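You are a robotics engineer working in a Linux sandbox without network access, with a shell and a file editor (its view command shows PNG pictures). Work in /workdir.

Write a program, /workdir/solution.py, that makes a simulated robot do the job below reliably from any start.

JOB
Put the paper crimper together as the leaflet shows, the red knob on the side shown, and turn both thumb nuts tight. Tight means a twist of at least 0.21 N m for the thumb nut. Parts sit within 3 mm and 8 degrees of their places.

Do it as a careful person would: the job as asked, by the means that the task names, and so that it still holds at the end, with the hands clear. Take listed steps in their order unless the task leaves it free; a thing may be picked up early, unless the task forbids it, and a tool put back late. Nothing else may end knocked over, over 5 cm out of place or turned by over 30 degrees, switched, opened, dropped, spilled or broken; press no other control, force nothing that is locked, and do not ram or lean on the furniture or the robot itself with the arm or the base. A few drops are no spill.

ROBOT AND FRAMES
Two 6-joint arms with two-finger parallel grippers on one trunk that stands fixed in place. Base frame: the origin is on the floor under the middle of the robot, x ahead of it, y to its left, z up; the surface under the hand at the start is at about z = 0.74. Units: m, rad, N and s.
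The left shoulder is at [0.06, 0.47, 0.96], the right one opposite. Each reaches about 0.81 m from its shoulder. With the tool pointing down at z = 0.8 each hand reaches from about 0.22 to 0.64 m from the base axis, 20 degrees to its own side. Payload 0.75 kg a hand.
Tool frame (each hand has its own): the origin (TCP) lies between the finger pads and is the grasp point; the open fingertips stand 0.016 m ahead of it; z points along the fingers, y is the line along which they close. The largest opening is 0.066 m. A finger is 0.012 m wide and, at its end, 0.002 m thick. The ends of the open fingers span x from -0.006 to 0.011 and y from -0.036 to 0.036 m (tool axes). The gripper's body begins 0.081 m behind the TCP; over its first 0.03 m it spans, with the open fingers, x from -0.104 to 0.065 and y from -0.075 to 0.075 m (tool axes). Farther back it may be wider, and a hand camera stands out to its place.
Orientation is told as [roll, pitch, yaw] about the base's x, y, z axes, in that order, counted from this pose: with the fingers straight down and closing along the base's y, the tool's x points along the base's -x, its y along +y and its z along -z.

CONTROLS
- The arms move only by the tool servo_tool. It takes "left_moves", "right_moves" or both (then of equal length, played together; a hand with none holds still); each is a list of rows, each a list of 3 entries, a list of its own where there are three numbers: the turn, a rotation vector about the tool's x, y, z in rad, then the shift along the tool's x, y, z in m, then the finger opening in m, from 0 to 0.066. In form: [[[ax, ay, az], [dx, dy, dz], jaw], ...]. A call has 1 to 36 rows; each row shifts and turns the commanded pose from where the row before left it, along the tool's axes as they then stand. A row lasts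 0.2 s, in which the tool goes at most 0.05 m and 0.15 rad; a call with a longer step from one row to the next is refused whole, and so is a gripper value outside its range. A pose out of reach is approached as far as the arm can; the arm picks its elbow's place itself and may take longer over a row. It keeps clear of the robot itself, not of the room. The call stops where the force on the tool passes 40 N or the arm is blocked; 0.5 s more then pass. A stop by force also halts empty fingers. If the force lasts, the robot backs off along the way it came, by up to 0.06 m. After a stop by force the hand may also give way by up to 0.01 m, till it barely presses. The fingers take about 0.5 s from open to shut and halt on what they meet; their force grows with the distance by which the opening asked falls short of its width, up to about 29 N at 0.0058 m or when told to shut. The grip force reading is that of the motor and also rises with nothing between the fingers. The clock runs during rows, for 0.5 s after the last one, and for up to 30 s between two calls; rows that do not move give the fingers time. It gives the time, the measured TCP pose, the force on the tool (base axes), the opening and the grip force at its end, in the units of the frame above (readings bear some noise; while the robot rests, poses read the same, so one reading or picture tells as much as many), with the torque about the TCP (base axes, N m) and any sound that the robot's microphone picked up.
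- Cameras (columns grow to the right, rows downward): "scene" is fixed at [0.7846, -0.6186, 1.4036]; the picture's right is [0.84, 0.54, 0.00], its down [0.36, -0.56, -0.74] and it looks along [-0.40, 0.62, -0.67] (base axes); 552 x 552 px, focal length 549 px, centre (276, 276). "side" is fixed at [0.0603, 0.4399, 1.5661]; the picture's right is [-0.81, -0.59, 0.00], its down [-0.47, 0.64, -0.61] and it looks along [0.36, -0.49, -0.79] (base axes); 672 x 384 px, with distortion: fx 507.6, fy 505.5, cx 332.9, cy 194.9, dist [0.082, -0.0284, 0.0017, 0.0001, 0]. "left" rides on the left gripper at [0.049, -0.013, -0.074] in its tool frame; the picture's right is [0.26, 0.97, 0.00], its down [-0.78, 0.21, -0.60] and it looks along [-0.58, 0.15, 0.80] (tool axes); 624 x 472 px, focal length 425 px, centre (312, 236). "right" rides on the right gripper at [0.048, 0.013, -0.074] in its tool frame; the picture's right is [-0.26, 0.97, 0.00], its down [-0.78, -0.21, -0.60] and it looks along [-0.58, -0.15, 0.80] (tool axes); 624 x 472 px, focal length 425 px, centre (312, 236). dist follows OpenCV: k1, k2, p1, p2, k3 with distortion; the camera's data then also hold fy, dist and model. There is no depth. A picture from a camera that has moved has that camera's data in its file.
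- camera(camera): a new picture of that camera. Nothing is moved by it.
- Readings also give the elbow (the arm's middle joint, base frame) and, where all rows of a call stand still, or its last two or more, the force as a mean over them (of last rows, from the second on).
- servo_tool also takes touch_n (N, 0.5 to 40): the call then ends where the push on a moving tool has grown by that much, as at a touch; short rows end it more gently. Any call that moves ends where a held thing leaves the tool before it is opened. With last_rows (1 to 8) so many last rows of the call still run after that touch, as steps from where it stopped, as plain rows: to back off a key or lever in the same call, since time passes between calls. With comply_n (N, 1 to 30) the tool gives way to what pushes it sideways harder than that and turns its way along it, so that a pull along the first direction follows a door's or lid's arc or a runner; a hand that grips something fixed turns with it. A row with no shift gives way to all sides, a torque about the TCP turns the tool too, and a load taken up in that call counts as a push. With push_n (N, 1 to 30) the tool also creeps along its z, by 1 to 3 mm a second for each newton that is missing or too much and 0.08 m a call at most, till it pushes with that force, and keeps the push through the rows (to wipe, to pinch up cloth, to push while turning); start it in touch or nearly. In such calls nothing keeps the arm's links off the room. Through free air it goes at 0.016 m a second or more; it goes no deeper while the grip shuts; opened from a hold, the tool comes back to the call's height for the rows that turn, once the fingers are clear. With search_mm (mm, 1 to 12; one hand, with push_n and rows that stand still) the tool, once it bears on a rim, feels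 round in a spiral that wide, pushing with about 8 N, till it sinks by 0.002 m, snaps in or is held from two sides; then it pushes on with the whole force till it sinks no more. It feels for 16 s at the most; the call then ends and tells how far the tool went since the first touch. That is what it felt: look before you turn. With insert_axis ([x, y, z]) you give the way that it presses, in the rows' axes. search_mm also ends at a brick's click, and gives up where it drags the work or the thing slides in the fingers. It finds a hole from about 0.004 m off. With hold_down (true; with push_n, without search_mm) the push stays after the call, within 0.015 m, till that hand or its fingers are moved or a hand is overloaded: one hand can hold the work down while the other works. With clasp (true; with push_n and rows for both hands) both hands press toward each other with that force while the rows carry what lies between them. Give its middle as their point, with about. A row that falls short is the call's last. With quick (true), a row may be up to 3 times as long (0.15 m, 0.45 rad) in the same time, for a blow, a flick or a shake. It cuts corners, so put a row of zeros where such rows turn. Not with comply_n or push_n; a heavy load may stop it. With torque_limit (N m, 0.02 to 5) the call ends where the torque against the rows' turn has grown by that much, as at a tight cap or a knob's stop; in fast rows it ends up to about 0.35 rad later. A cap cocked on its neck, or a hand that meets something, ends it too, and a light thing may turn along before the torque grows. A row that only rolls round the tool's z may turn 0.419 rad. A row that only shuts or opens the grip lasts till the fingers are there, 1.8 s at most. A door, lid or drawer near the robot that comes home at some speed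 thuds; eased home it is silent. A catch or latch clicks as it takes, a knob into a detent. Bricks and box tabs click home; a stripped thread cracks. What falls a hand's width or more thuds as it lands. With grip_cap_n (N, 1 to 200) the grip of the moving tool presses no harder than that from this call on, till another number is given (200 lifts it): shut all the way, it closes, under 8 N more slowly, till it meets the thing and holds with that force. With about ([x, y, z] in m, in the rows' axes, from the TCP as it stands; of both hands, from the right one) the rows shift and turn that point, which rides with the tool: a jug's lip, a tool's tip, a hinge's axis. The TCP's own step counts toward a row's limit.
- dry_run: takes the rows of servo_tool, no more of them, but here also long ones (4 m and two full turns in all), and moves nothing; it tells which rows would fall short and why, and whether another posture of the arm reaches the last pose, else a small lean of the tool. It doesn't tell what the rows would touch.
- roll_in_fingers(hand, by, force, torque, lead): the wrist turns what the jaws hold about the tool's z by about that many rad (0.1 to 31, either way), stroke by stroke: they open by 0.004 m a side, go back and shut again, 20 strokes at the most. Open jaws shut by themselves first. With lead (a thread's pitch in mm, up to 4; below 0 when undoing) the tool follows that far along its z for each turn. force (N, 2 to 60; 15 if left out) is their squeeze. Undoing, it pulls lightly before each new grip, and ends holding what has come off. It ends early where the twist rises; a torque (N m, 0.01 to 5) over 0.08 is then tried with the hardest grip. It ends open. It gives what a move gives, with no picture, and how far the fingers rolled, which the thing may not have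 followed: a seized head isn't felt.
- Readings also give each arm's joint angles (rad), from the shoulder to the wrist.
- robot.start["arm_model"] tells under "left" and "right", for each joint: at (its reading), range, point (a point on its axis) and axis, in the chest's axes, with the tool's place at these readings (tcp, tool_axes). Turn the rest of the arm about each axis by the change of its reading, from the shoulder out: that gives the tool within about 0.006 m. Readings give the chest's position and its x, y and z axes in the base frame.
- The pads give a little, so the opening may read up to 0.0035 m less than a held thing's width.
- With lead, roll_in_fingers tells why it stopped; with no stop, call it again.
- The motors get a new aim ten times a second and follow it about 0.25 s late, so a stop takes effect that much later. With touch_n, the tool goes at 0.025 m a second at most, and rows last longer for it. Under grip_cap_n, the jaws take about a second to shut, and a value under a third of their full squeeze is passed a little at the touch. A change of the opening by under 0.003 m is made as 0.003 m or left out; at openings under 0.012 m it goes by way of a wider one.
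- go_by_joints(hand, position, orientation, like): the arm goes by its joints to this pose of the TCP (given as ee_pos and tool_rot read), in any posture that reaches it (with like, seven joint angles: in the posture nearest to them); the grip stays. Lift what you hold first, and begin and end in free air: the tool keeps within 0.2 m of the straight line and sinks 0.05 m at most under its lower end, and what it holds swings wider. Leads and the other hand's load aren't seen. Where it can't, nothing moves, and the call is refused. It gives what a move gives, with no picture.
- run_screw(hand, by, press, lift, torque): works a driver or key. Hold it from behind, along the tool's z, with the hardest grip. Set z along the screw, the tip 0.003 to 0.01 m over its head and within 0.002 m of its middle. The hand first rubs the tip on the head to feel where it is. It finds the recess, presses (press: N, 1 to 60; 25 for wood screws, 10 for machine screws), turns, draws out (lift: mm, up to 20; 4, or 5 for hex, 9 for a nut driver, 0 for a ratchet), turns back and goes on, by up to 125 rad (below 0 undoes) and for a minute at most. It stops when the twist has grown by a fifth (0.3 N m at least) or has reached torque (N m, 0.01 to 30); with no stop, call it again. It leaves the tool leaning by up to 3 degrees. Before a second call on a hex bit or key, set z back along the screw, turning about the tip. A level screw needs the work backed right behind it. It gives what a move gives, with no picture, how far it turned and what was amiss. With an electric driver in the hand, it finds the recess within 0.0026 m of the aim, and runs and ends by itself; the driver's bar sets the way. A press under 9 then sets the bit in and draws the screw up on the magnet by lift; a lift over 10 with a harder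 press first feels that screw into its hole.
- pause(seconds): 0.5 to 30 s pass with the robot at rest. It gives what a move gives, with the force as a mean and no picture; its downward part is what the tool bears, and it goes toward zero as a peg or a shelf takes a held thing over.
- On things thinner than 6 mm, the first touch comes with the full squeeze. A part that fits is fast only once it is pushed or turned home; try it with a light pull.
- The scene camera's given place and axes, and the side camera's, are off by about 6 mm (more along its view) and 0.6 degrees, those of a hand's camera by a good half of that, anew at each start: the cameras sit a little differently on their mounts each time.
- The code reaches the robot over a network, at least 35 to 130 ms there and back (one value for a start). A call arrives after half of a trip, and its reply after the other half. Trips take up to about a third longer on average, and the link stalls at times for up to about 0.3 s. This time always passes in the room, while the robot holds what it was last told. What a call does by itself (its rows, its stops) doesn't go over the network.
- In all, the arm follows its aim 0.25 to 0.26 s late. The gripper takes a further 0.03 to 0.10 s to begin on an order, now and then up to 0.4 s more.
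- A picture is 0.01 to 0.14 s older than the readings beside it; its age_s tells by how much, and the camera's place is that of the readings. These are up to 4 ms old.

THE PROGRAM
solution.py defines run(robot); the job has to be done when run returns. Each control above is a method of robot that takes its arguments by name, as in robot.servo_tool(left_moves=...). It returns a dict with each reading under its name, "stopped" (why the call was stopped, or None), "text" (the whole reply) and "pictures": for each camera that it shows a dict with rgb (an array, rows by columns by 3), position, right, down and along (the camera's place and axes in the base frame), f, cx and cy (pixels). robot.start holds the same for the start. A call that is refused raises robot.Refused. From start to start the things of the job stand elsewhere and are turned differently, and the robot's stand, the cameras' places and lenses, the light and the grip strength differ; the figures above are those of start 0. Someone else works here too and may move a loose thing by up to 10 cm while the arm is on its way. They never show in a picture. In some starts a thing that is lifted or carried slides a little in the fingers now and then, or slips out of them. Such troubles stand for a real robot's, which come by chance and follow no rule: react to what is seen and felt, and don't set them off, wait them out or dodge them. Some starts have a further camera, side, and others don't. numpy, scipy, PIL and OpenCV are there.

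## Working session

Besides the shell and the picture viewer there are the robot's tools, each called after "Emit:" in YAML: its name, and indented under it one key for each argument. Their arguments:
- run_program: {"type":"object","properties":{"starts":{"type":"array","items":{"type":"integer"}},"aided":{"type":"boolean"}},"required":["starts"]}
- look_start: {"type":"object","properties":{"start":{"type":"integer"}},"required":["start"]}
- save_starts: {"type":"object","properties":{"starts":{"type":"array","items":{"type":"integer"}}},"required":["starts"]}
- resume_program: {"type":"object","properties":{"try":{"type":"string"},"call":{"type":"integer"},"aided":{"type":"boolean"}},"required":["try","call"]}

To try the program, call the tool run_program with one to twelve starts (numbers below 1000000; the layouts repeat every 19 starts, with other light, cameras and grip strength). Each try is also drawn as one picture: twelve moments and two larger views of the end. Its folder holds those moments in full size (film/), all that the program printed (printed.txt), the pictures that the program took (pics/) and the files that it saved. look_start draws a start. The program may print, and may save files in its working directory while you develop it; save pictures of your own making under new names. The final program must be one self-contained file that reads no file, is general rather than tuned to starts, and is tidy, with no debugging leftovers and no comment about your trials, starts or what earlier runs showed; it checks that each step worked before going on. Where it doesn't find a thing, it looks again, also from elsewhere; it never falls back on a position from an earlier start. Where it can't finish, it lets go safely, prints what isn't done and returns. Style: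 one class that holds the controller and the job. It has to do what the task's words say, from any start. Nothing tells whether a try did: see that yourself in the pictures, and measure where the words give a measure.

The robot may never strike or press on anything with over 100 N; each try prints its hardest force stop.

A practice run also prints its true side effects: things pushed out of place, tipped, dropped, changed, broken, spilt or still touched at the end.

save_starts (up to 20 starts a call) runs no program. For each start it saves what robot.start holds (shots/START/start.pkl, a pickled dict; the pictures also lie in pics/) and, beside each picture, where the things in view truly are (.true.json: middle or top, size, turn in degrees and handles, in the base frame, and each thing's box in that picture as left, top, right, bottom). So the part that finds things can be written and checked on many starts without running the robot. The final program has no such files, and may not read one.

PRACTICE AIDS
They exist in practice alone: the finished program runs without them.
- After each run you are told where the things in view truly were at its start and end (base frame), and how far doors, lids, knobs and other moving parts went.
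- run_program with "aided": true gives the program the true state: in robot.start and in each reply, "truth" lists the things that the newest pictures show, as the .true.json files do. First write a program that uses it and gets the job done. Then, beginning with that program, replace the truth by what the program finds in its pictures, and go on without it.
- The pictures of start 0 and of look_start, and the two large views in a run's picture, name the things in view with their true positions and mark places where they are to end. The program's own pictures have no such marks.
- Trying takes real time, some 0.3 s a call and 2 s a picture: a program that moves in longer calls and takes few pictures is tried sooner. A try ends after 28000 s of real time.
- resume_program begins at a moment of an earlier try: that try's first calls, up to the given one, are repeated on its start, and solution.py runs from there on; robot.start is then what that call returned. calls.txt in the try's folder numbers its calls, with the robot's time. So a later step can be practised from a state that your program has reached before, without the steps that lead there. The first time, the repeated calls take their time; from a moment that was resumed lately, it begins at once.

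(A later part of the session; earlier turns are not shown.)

View /workdir/runs/057_start305/film.png

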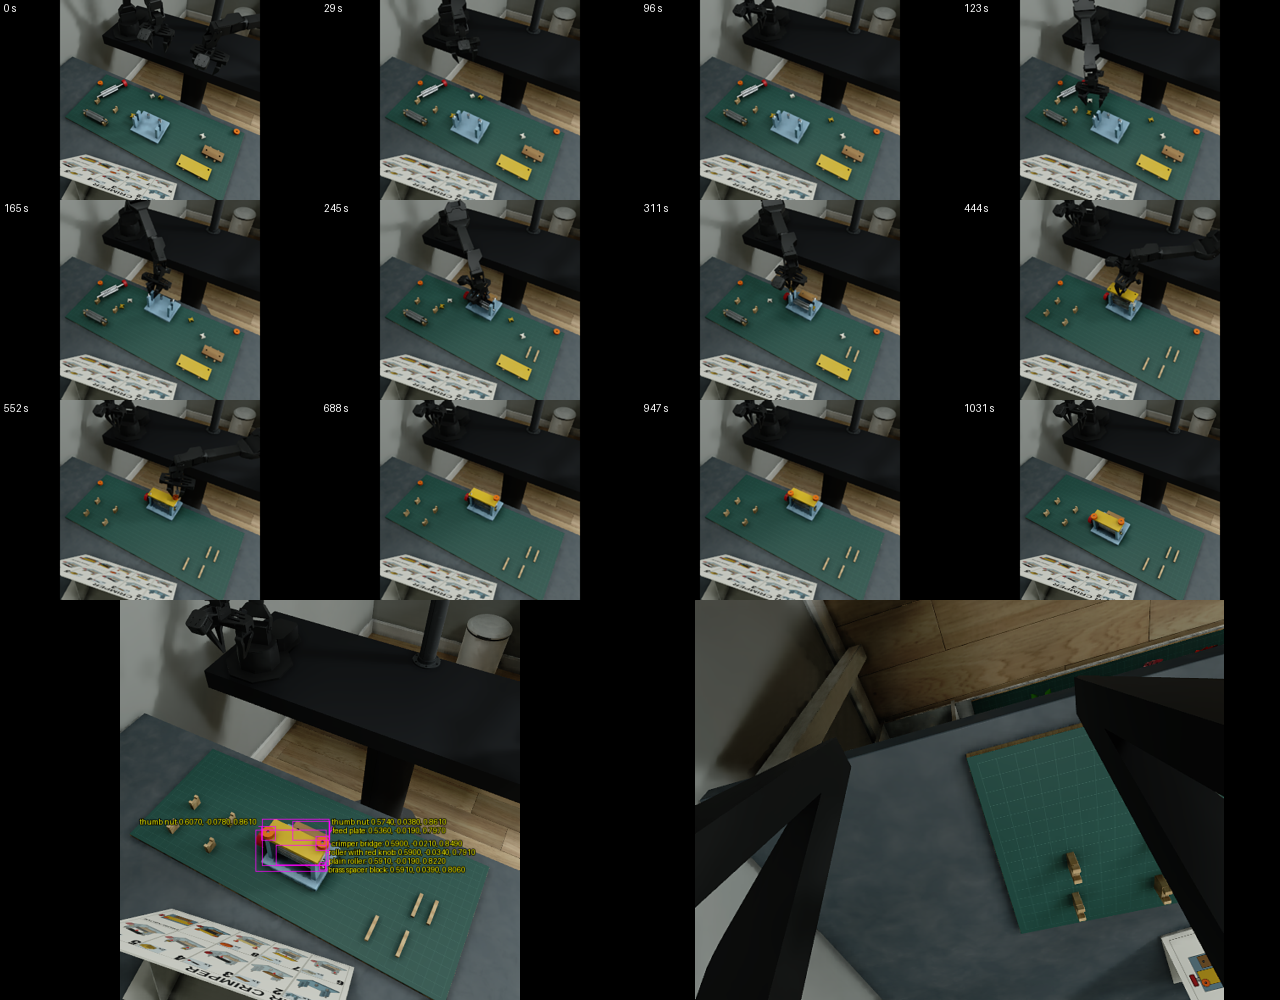

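```bash
cd /workdir && for s in 305 314; do echo $s; python - <<E
import re,glob,cv2,numpy as np
fs=sorted(glob.glob('runs/057_start$s/pics/*_left.png')+glob.glob('runs/057_start$s/pics/*_right.png'),key=lambda f:int(f.split('/')[-1].split('_')[0]))
print(' '.join(f.split('/')[-1][:-4].replace('_left','l').replace('_right','r') for f in fs if 200<int(f.split('/')[-1].split('_')[0])<360))
E
done; cat mont.py
```

```text
305
202r 205r 216r 219r 221r 227r 229r 239r 243l 245l 250l 252l 261l 266r 268r 272r 274r 284r 288l 290l 297l 300l 308l 310l 312l 316l 318l 328l 330l 331l 342l 352l
314
204l 207l 212l 214l 225l 229r 231r 237r 239r 251r 253r 255r 259r 262r 272r 277l 279l 286l 288l 297l 301r 303r 309r 311r 319r 324l 326l 330l 332l 341l 344l 346l 350l 352l
import sys, cv2, numpy as np
def mont(files,out,cols=2,scale=1.0,rot=False):
    ims=[cv2.imread(f) if isinstance(f,str) else f for f in files]
    if rot: ims=[cv2.rotate(i,cv2.ROTATE_180) for i in ims]
    ims=[cv2.resize(i,None,fx=scale,fy=scale,interpolation=cv2.INTER_CUBIC if scale>1 else cv2.INTER_AREA) for i in ims]
    h=max(i.shape[0] for i in ims);w=max(i.shape[1] for i in ims)
    rows=(len(ims)+cols-1)//cols
    M=np.zeros((rows*h,cols*w,3),np.uint8)
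    for k,i in enumerate(ims):
        i=i.copy()
        if isinstance(files[k],str): cv2.putText(i,files[k].split('/')[-1][:-4],(3,14),0,0.5,(0,255,255),1)
        M[k//cols*h:k//cols*h+i.shape[0],k%cols*w:k%cols*w+i.shape[1]]=i
    cv2.imwrite(out,M)
if __name__=='__main__':
    mont(sys.argv[4:],sys.argv[1],int(sys.argv[2]),float(sys.argv[3]))
```

```bash
cd /workdir && P=runs/057_start305/pics; Q=runs/057_start314/pics; ./py mont.py v/nylon057.png 3 0.7 $P/261_left.png $P/284_right.png $P/300_left.png $Q/297_left.png $Q/319_right.png $Q/332_left.png
```

```text
(no output)
```

View /workdir/v/nylon057.png

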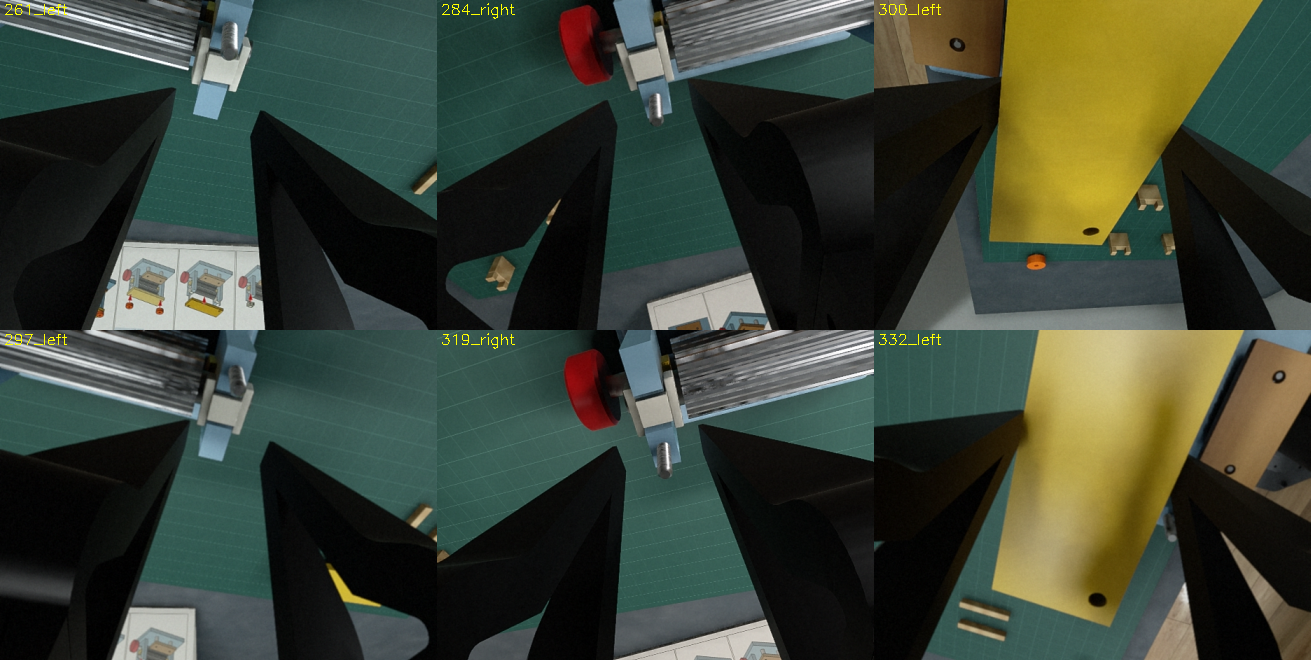

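Emit:
run_program:
  starts: [304,306,309,316,317,322,324]

```text
start 304: the program ran to its end; ended at 911 s after 559 calls; force stops 0; side effects: none; picture: runs/058_start304/film.png
truly, at the start (base frame, m): roller with red knob middle [0.469, -0.3, 0.777], turned -90.0 degrees; plain roller middle [0.554, -0.285, 0.777], turned -90.0 degrees; brass spacer block middle [0.328, -0.103, 0.758], turned -23.0 degrees; nylon pressure block middle [0.289, 0.073, 0.757], turned 144.0 degrees; brass spacer block middle [0.49, -0.126, 0.758], turned -10.0 degrees; nylon pressure block middle [0.32, -0.025, 0.757], turned -65.0 degrees; crimper bridge middle [0.55, 0.235, 0.761], turned -90.0 degrees; feed plate middle [0.455, 0.285, 0.762], turned -90.0 degrees; thumb nut middle [0.346, 0.287, 0.756], turned -79.0 degrees; thumb nut middle [0.312, -0.375, 0.756], turned 123.0 degrees; crimper frame middle [0.468, -0.025, 0.808], turned -90.0 degrees; crimper project board middle [0.45, -0.025, 0.759], turned -90.0 degrees
truly, at the end (base frame, m): roller with red knob middle [0.492, -0.029, 0.791], turned -89.0 degrees; plain roller middle [0.493, -0.014, 0.822], turned -89.0 degrees; brass spacer block middle [0.491, 0.044, 0.806], turned 91.0 degrees; nylon pressure block middle [0.492, 0.044, 0.836], turned -89.0 degrees; brass spacer block middle [0.493, -0.072, 0.806], turned -90.0 degrees; nylon pressure block middle [0.493, -0.072, 0.836], turned -89.0 degrees; crimper bridge middle [0.492, -0.015, 0.849], turned 90.0 degrees; feed plate middle [0.438, -0.015, 0.797], turned -89.0 degrees; thumb nut middle [0.475, 0.043, 0.861], turned -144.0 degrees; thumb nut middle [0.51, -0.073, 0.861], turned 133.0 degrees
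The crimper is put together and both nuts are tight.

start 306: the program ran to its end; ended at 1086 s after 666 calls; force stops 0; side effects: none; picture: runs/058_start306/film.png
truly, at the start (base frame, m): roller with red knob middle [0.519, -0.25, 0.777], turned -90.0 degrees; plain roller middle [0.604, -0.235, 0.777], turned -90.0 degrees; brass spacer block middle [0.363, -0.087, 0.758], turned -152.0 degrees; nylon pressure block middle [0.388, 0.06, 0.757], turned -161.0 degrees; brass spacer block middle [0.477, -0.132, 0.758], turned -123.0 degrees; nylon pressure block middle [0.525, 0.254, 0.757], turned -92.0 degrees; crimper bridge middle [0.6, 0.285, 0.761], turned -90.0 degrees; feed plate middle [0.505, 0.335, 0.762], turned -90.0 degrees; thumb nut middle [0.384, 0.328, 0.756], turned -66.0 degrees; thumb nut middle [0.352, -0.326, 0.756], turned -165.0 degrees; crimper frame middle [0.518, 0.025, 0.808], turned -90.0 degrees; crimper project board middle [0.5, 0.025, 0.759], turned -90.0 degrees
truly, at the end (base frame, m): roller with red knob middle [0.534, 0.01, 0.791], turned -90.0 degrees; plain roller middle [0.535, 0.025, 0.822], turned -90.0 degrees; brass spacer block middle [0.534, 0.083, 0.806], turned -90.0 degrees; nylon pressure block middle [0.535, -0.033, 0.836], turned 90.0 degrees; brass spacer block middle [0.534, -0.033, 0.806], turned 90.0 degrees; nylon pressure block middle [0.534, 0.083, 0.836], turned -90.0 degrees; crimper bridge middle [0.534, 0.024, 0.849], turned -90.0 degrees; feed plate middle [0.48, 0.024, 0.797], turned -90.0 degrees; thumb nut middle [0.517, 0.082, 0.861], turned 106.0 degrees; thumb nut middle [0.551, -0.033, 0.861], turned 115.0 degrees
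The crimper is put together and both nuts are tight.

start 309: the program ran to its end; ended at 1006 s after 606 calls; force stops 0; side effects: none; picture: runs/058_start309/film.png
truly, at the start (base frame, m): roller with red knob middle [0.424, -0.347, 0.767], turned 179.0 degrees; plain roller middle [0.604, -0.235, 0.777], turned -90.0 degrees; brass spacer block middle [0.314, -0.254, 0.751], turned -69.0 degrees; nylon pressure block middle [0.439, 0.239, 0.757], turned -26.0 degrees; brass spacer block middle [0.48, -0.077, 0.758], turned -23.0 degrees; nylon pressure block middle [0.383, -0.085, 0.757], turned -83.0 degrees; crimper bridge middle [0.6, 0.285, 0.761], turned -90.0 degrees; feed plate middle [0.505, 0.335, 0.762], turned -90.0 degrees; thumb nut middle [0.35, 0.3, 0.756], turned -39.0 degrees; thumb nut middle [0.387, -0.252, 0.756], turned -72.0 degrees; crimper frame middle [0.517, 0.025, 0.808], turned -90.0 degrees; crimper project board middle [0.5, 0.025, 0.759], turned -90.0 degrees
truly, at the end (base frame, m): roller with red knob middle [0.531, 0.007, 0.791], turned -90.0 degrees; plain roller middle [0.532, 0.022, 0.822], turned -90.0 degrees; brass spacer block middle [0.532, -0.036, 0.806], turned -90.0 degrees; nylon pressure block middle [0.531, 0.08, 0.836], turned 90.0 degrees; brass spacer block middle [0.531, 0.08, 0.806], turned -89.0 degrees; nylon pressure block middle [0.532, -0.036, 0.836], turned -90.0 degrees; crimper bridge middle [0.53, 0.023, 0.849], turned -90.0 degrees; feed plate middle [0.477, 0.021, 0.797], turned -90.0 degrees; thumb nut middle [0.514, 0.08, 0.861], turned -119.0 degrees; thumb nut middle [0.549, -0.035, 0.861], turned -2.0 degrees
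The crimper is put together and both nuts are tight.

start 316: the program ran to its end; ended at 988 s after 604 calls; force stops 0; side effects: none; picture: runs/058_start316/film.png
truly, at the start (base frame, m): roller with red knob middle [0.536, -0.296, 0.767], turned -2.0 degrees; plain roller middle [0.554, -0.185, 0.777], turned -90.0 degrees; brass spacer block middle [0.352, 0.044, 0.758], turned -38.0 degrees; nylon pressure block middle [0.393, 0.314, 0.757], turned 134.0 degrees; brass spacer block middle [0.312, -0.059, 0.758], turned 119.0 degrees; nylon pressure block middle [0.37, 0.13, 0.757], turned -2.0 degrees; crimper bridge middle [0.55, 0.335, 0.761], turned -90.0 degrees; feed plate middle [0.455, 0.385, 0.762], turned -90.0 degrees; thumb nut middle [0.297, 0.344, 0.756], turned 138.0 degrees; thumb nut middle [0.331, -0.242, 0.756], turned 29.0 degrees; crimper frame middle [0.467, 0.075, 0.808], turned -90.0 degrees; crimper project board middle [0.45, 0.075, 0.759], turned -90.0 degrees
truly, at the end (base frame, m): roller with red knob middle [0.491, 0.052, 0.791], turned -90.0 degrees; plain roller middle [0.492, 0.067, 0.822], turned -90.0 degrees; brass spacer block middle [0.491, 0.125, 0.806], turned 90.0 degrees; nylon pressure block middle [0.491, 0.125, 0.836], turned 90.0 degrees; brass spacer block middle [0.491, 0.009, 0.806], turned 90.0 degrees; nylon pressure block middle [0.492, 0.009, 0.836], turned -90.0 degrees; crimper bridge middle [0.491, 0.068, 0.849], turned -90.0 degrees; feed plate middle [0.437, 0.067, 0.797], turned -90.0 degrees; thumb nut middle [0.474, 0.125, 0.861], turned 78.0 degrees; thumb nut middle [0.509, 0.009, 0.861], turned -15.0 degrees
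The crimper is put together and both nuts are tight.

start 317: the program ran to its end; ended at 986 s after 611 calls; force stops 0; side effects: none; picture: runs/058_start317/film.png
truly, at the start (base frame, m): roller with red knob middle [0.519, -0.25, 0.777], turned -90.0 degrees; plain roller middle [0.604, -0.235, 0.777], turned -90.0 degrees; brass spacer block middle [0.317, 0.004, 0.751], turned -86.0 degrees; nylon pressure block middle [0.459, -0.086, 0.757], turned 131.0 degrees; brass spacer block middle [0.39, -0.136, 0.758], turned 119.0 degrees; nylon pressure block middle [0.411, 0.06, 0.757], turned -98.0 degrees; crimper bridge middle [0.6, 0.285, 0.761], turned -90.0 degrees; feed plate middle [0.505, 0.335, 0.762], turned -90.0 degrees; thumb nut middle [0.358, 0.366, 0.756], turned 123.0 degrees; thumb nut middle [0.394, -0.361, 0.756], turned 143.0 degrees; crimper frame middle [0.517, 0.025, 0.808], turned -90.0 degrees; crimper project board middle [0.5, 0.025, 0.759], turned -90.0 degrees
truly, at the end (base frame, m): roller with red knob middle [0.536, 0.005, 0.791], turned -90.0 degrees; plain roller middle [0.537, 0.02, 0.822], turned -90.0 degrees; brass spacer block middle [0.536, 0.078, 0.806], turned -90.0 degrees; nylon pressure block middle [0.537, -0.038, 0.836], turned 90.0 degrees; brass spacer block middle [0.536, -0.038, 0.806], turned 90.0 degrees; nylon pressure block middle [0.537, 0.078, 0.836], turned -90.0 degrees; crimper bridge middle [0.536, 0.021, 0.849], turned -90.0 degrees; feed plate middle [0.482, 0.02, 0.797], turned -90.0 degrees; thumb nut middle [0.519, 0.078, 0.861], turned 48.0 degrees; thumb nut middle [0.554, -0.038, 0.861], turned 109.0 degrees
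The crimper is put together and both nuts are tight.

start 322: the program ran to its end; ended at 1008 s after 620 calls; force stops 0; side effects: none; picture: runs/058_start322/film.png
truly, at the start (base frame, m): roller with red knob middle [0.364, -0.217, 0.767], turned -1.0 degrees; plain roller middle [0.554, -0.185, 0.777], turned -90.0 degrees; brass spacer block middle [0.267, 0.128, 0.751], turned -88.0 degrees; nylon pressure block middle [0.372, 0.29, 0.757], turned 82.0 degrees; brass spacer block middle [0.484, -0.106, 0.758], turned -81.0 degrees; nylon pressure block middle [0.305, 0.247, 0.757], turned -14.0 degrees; crimper bridge middle [0.55, 0.335, 0.761], turned -90.0 degrees; feed plate middle [0.455, 0.385, 0.762], turned -90.0 degrees; thumb nut middle [0.343, 0.423, 0.756], turned -25.0 degrees; thumb nut middle [0.362, -0.295, 0.756], turned 165.0 degrees; crimper frame middle [0.468, 0.075, 0.808], turned -90.0 degrees; crimper project board middle [0.45, 0.075, 0.759], turned -90.0 degrees
truly, at the end (base frame, m): roller with red knob middle [0.486, 0.055, 0.791], turned -90.0 degrees; plain roller middle [0.487, 0.07, 0.822], turned -90.0 degrees; brass spacer block middle [0.486, 0.128, 0.806], turned -89.0 degrees; nylon pressure block middle [0.487, 0.128, 0.836], turned 90.0 degrees; brass spacer block middle [0.487, 0.012, 0.806], turned 90.0 degrees; nylon pressure block middle [0.487, 0.012, 0.836], turned -90.0 degrees; crimper bridge middle [0.487, 0.07, 0.849], turned -90.0 degrees; feed plate middle [0.432, 0.069, 0.797], turned -90.0 degrees; thumb nut middle [0.469, 0.128, 0.861], turned -10.0 degrees; thumb nut middle [0.504, 0.012, 0.861], turned 149.0 degrees
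The crimper is put together and both nuts are tight.

start 324: the program ran to its end; ended at 970 s after 588 calls; force stops 0; side effects: none; picture: runs/058_start324/film.png
truly, at the start (base frame, m): roller with red knob middle [0.472, -0.322, 0.767], turned 153.0 degrees; plain roller middle [0.654, -0.285, 0.777], turned -90.0 degrees; brass spacer block middle [0.387, -0.065, 0.758], turned -99.0 degrees; nylon pressure block middle [0.4, -0.11, 0.757], turned -36.0 degrees; brass spacer block middle [0.557, -0.132, 0.758], turned 15.0 degrees; nylon pressure block middle [0.495, 0.215, 0.757], turned -131.0 degrees; crimper bridge middle [0.65, 0.235, 0.761], turned -90.0 degrees; feed plate middle [0.555, 0.285, 0.762], turned -90.0 degrees; thumb nut middle [0.398, 0.347, 0.756], turned -178.0 degrees; thumb nut middle [0.459, -0.414, 0.756], turned -117.0 degrees; crimper frame middle [0.568, -0.025, 0.808], turned -90.0 degrees; crimper project board middle [0.55, -0.025, 0.759], turned -90.0 degrees
truly, at the end (base frame, m): roller with red knob middle [0.58, -0.035, 0.791], turned -90.0 degrees; plain roller middle [0.58, -0.02, 0.822], turned -90.0 degrees; brass spacer block middle [0.58, 0.038, 0.806], turned 90.0 degrees; nylon pressure block middle [0.58, -0.078, 0.836], turned -90.0 degrees; brass spacer block middle [0.58, -0.078, 0.806], turned 90.0 degrees; nylon pressure block middle [0.58, 0.038, 0.836], turned -90.0 degrees; crimper bridge middle [0.58, -0.02, 0.849], turned -90.0 degrees; feed plate middle [0.525, -0.02, 0.797], turned -90.0 degrees; thumb nut middle [0.563, 0.038, 0.861], turned -121.0 degrees; thumb nut middle [0.597, -0.078, 0.861], turned -89.0 degrees
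The crimper is put together and both nuts are tight.
```

```bash
cd /workdir; md5sum solution.py runs/058_start324/solution.py runs/057_start305/solution.py; head -5 runs/058_start324/calls.txt | cut -c1-250; echo ...; cat runs/05[78]_*/calls.txt | sed 's/[-0-9.]\+/N/g' | cut -c1-160 | sort | uniq -c | sort -rn | head -20; cat runs/05[78]_*/printed.txt | sort | uniq -c
```

```text
0064299f4c2400a932aa2c5b8be822f4  solution.py
0064299f4c2400a932aa2c5b8be822f4  runs/058_start324/solution.py
0064299f4c2400a932aa2c5b8be822f4  runs/057_start305/solution.py
1 1.9 s go_by_joints
2 3.8 s go_by_joints
3 5.0 s servo_tool
4 5.0 s camera
5 7.0 s servo_tool
...
   6600 N N s servo_tool
   1712 N N s camera
    304 N N s go_by_joints
     14 The crimper is put together and both nuts are tight.
```

View /workdir/runs/058_start322/film.png

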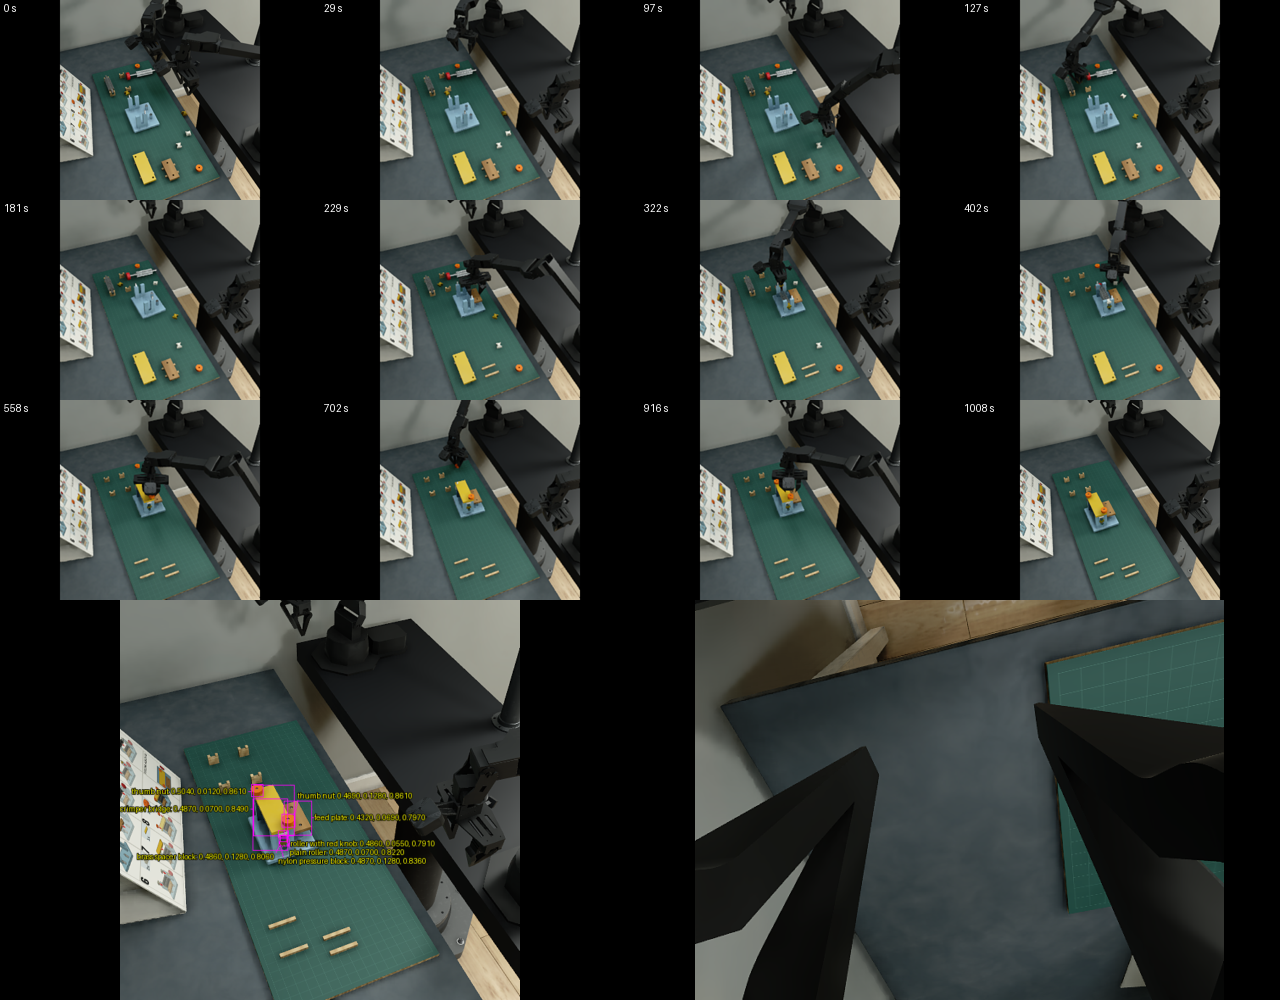

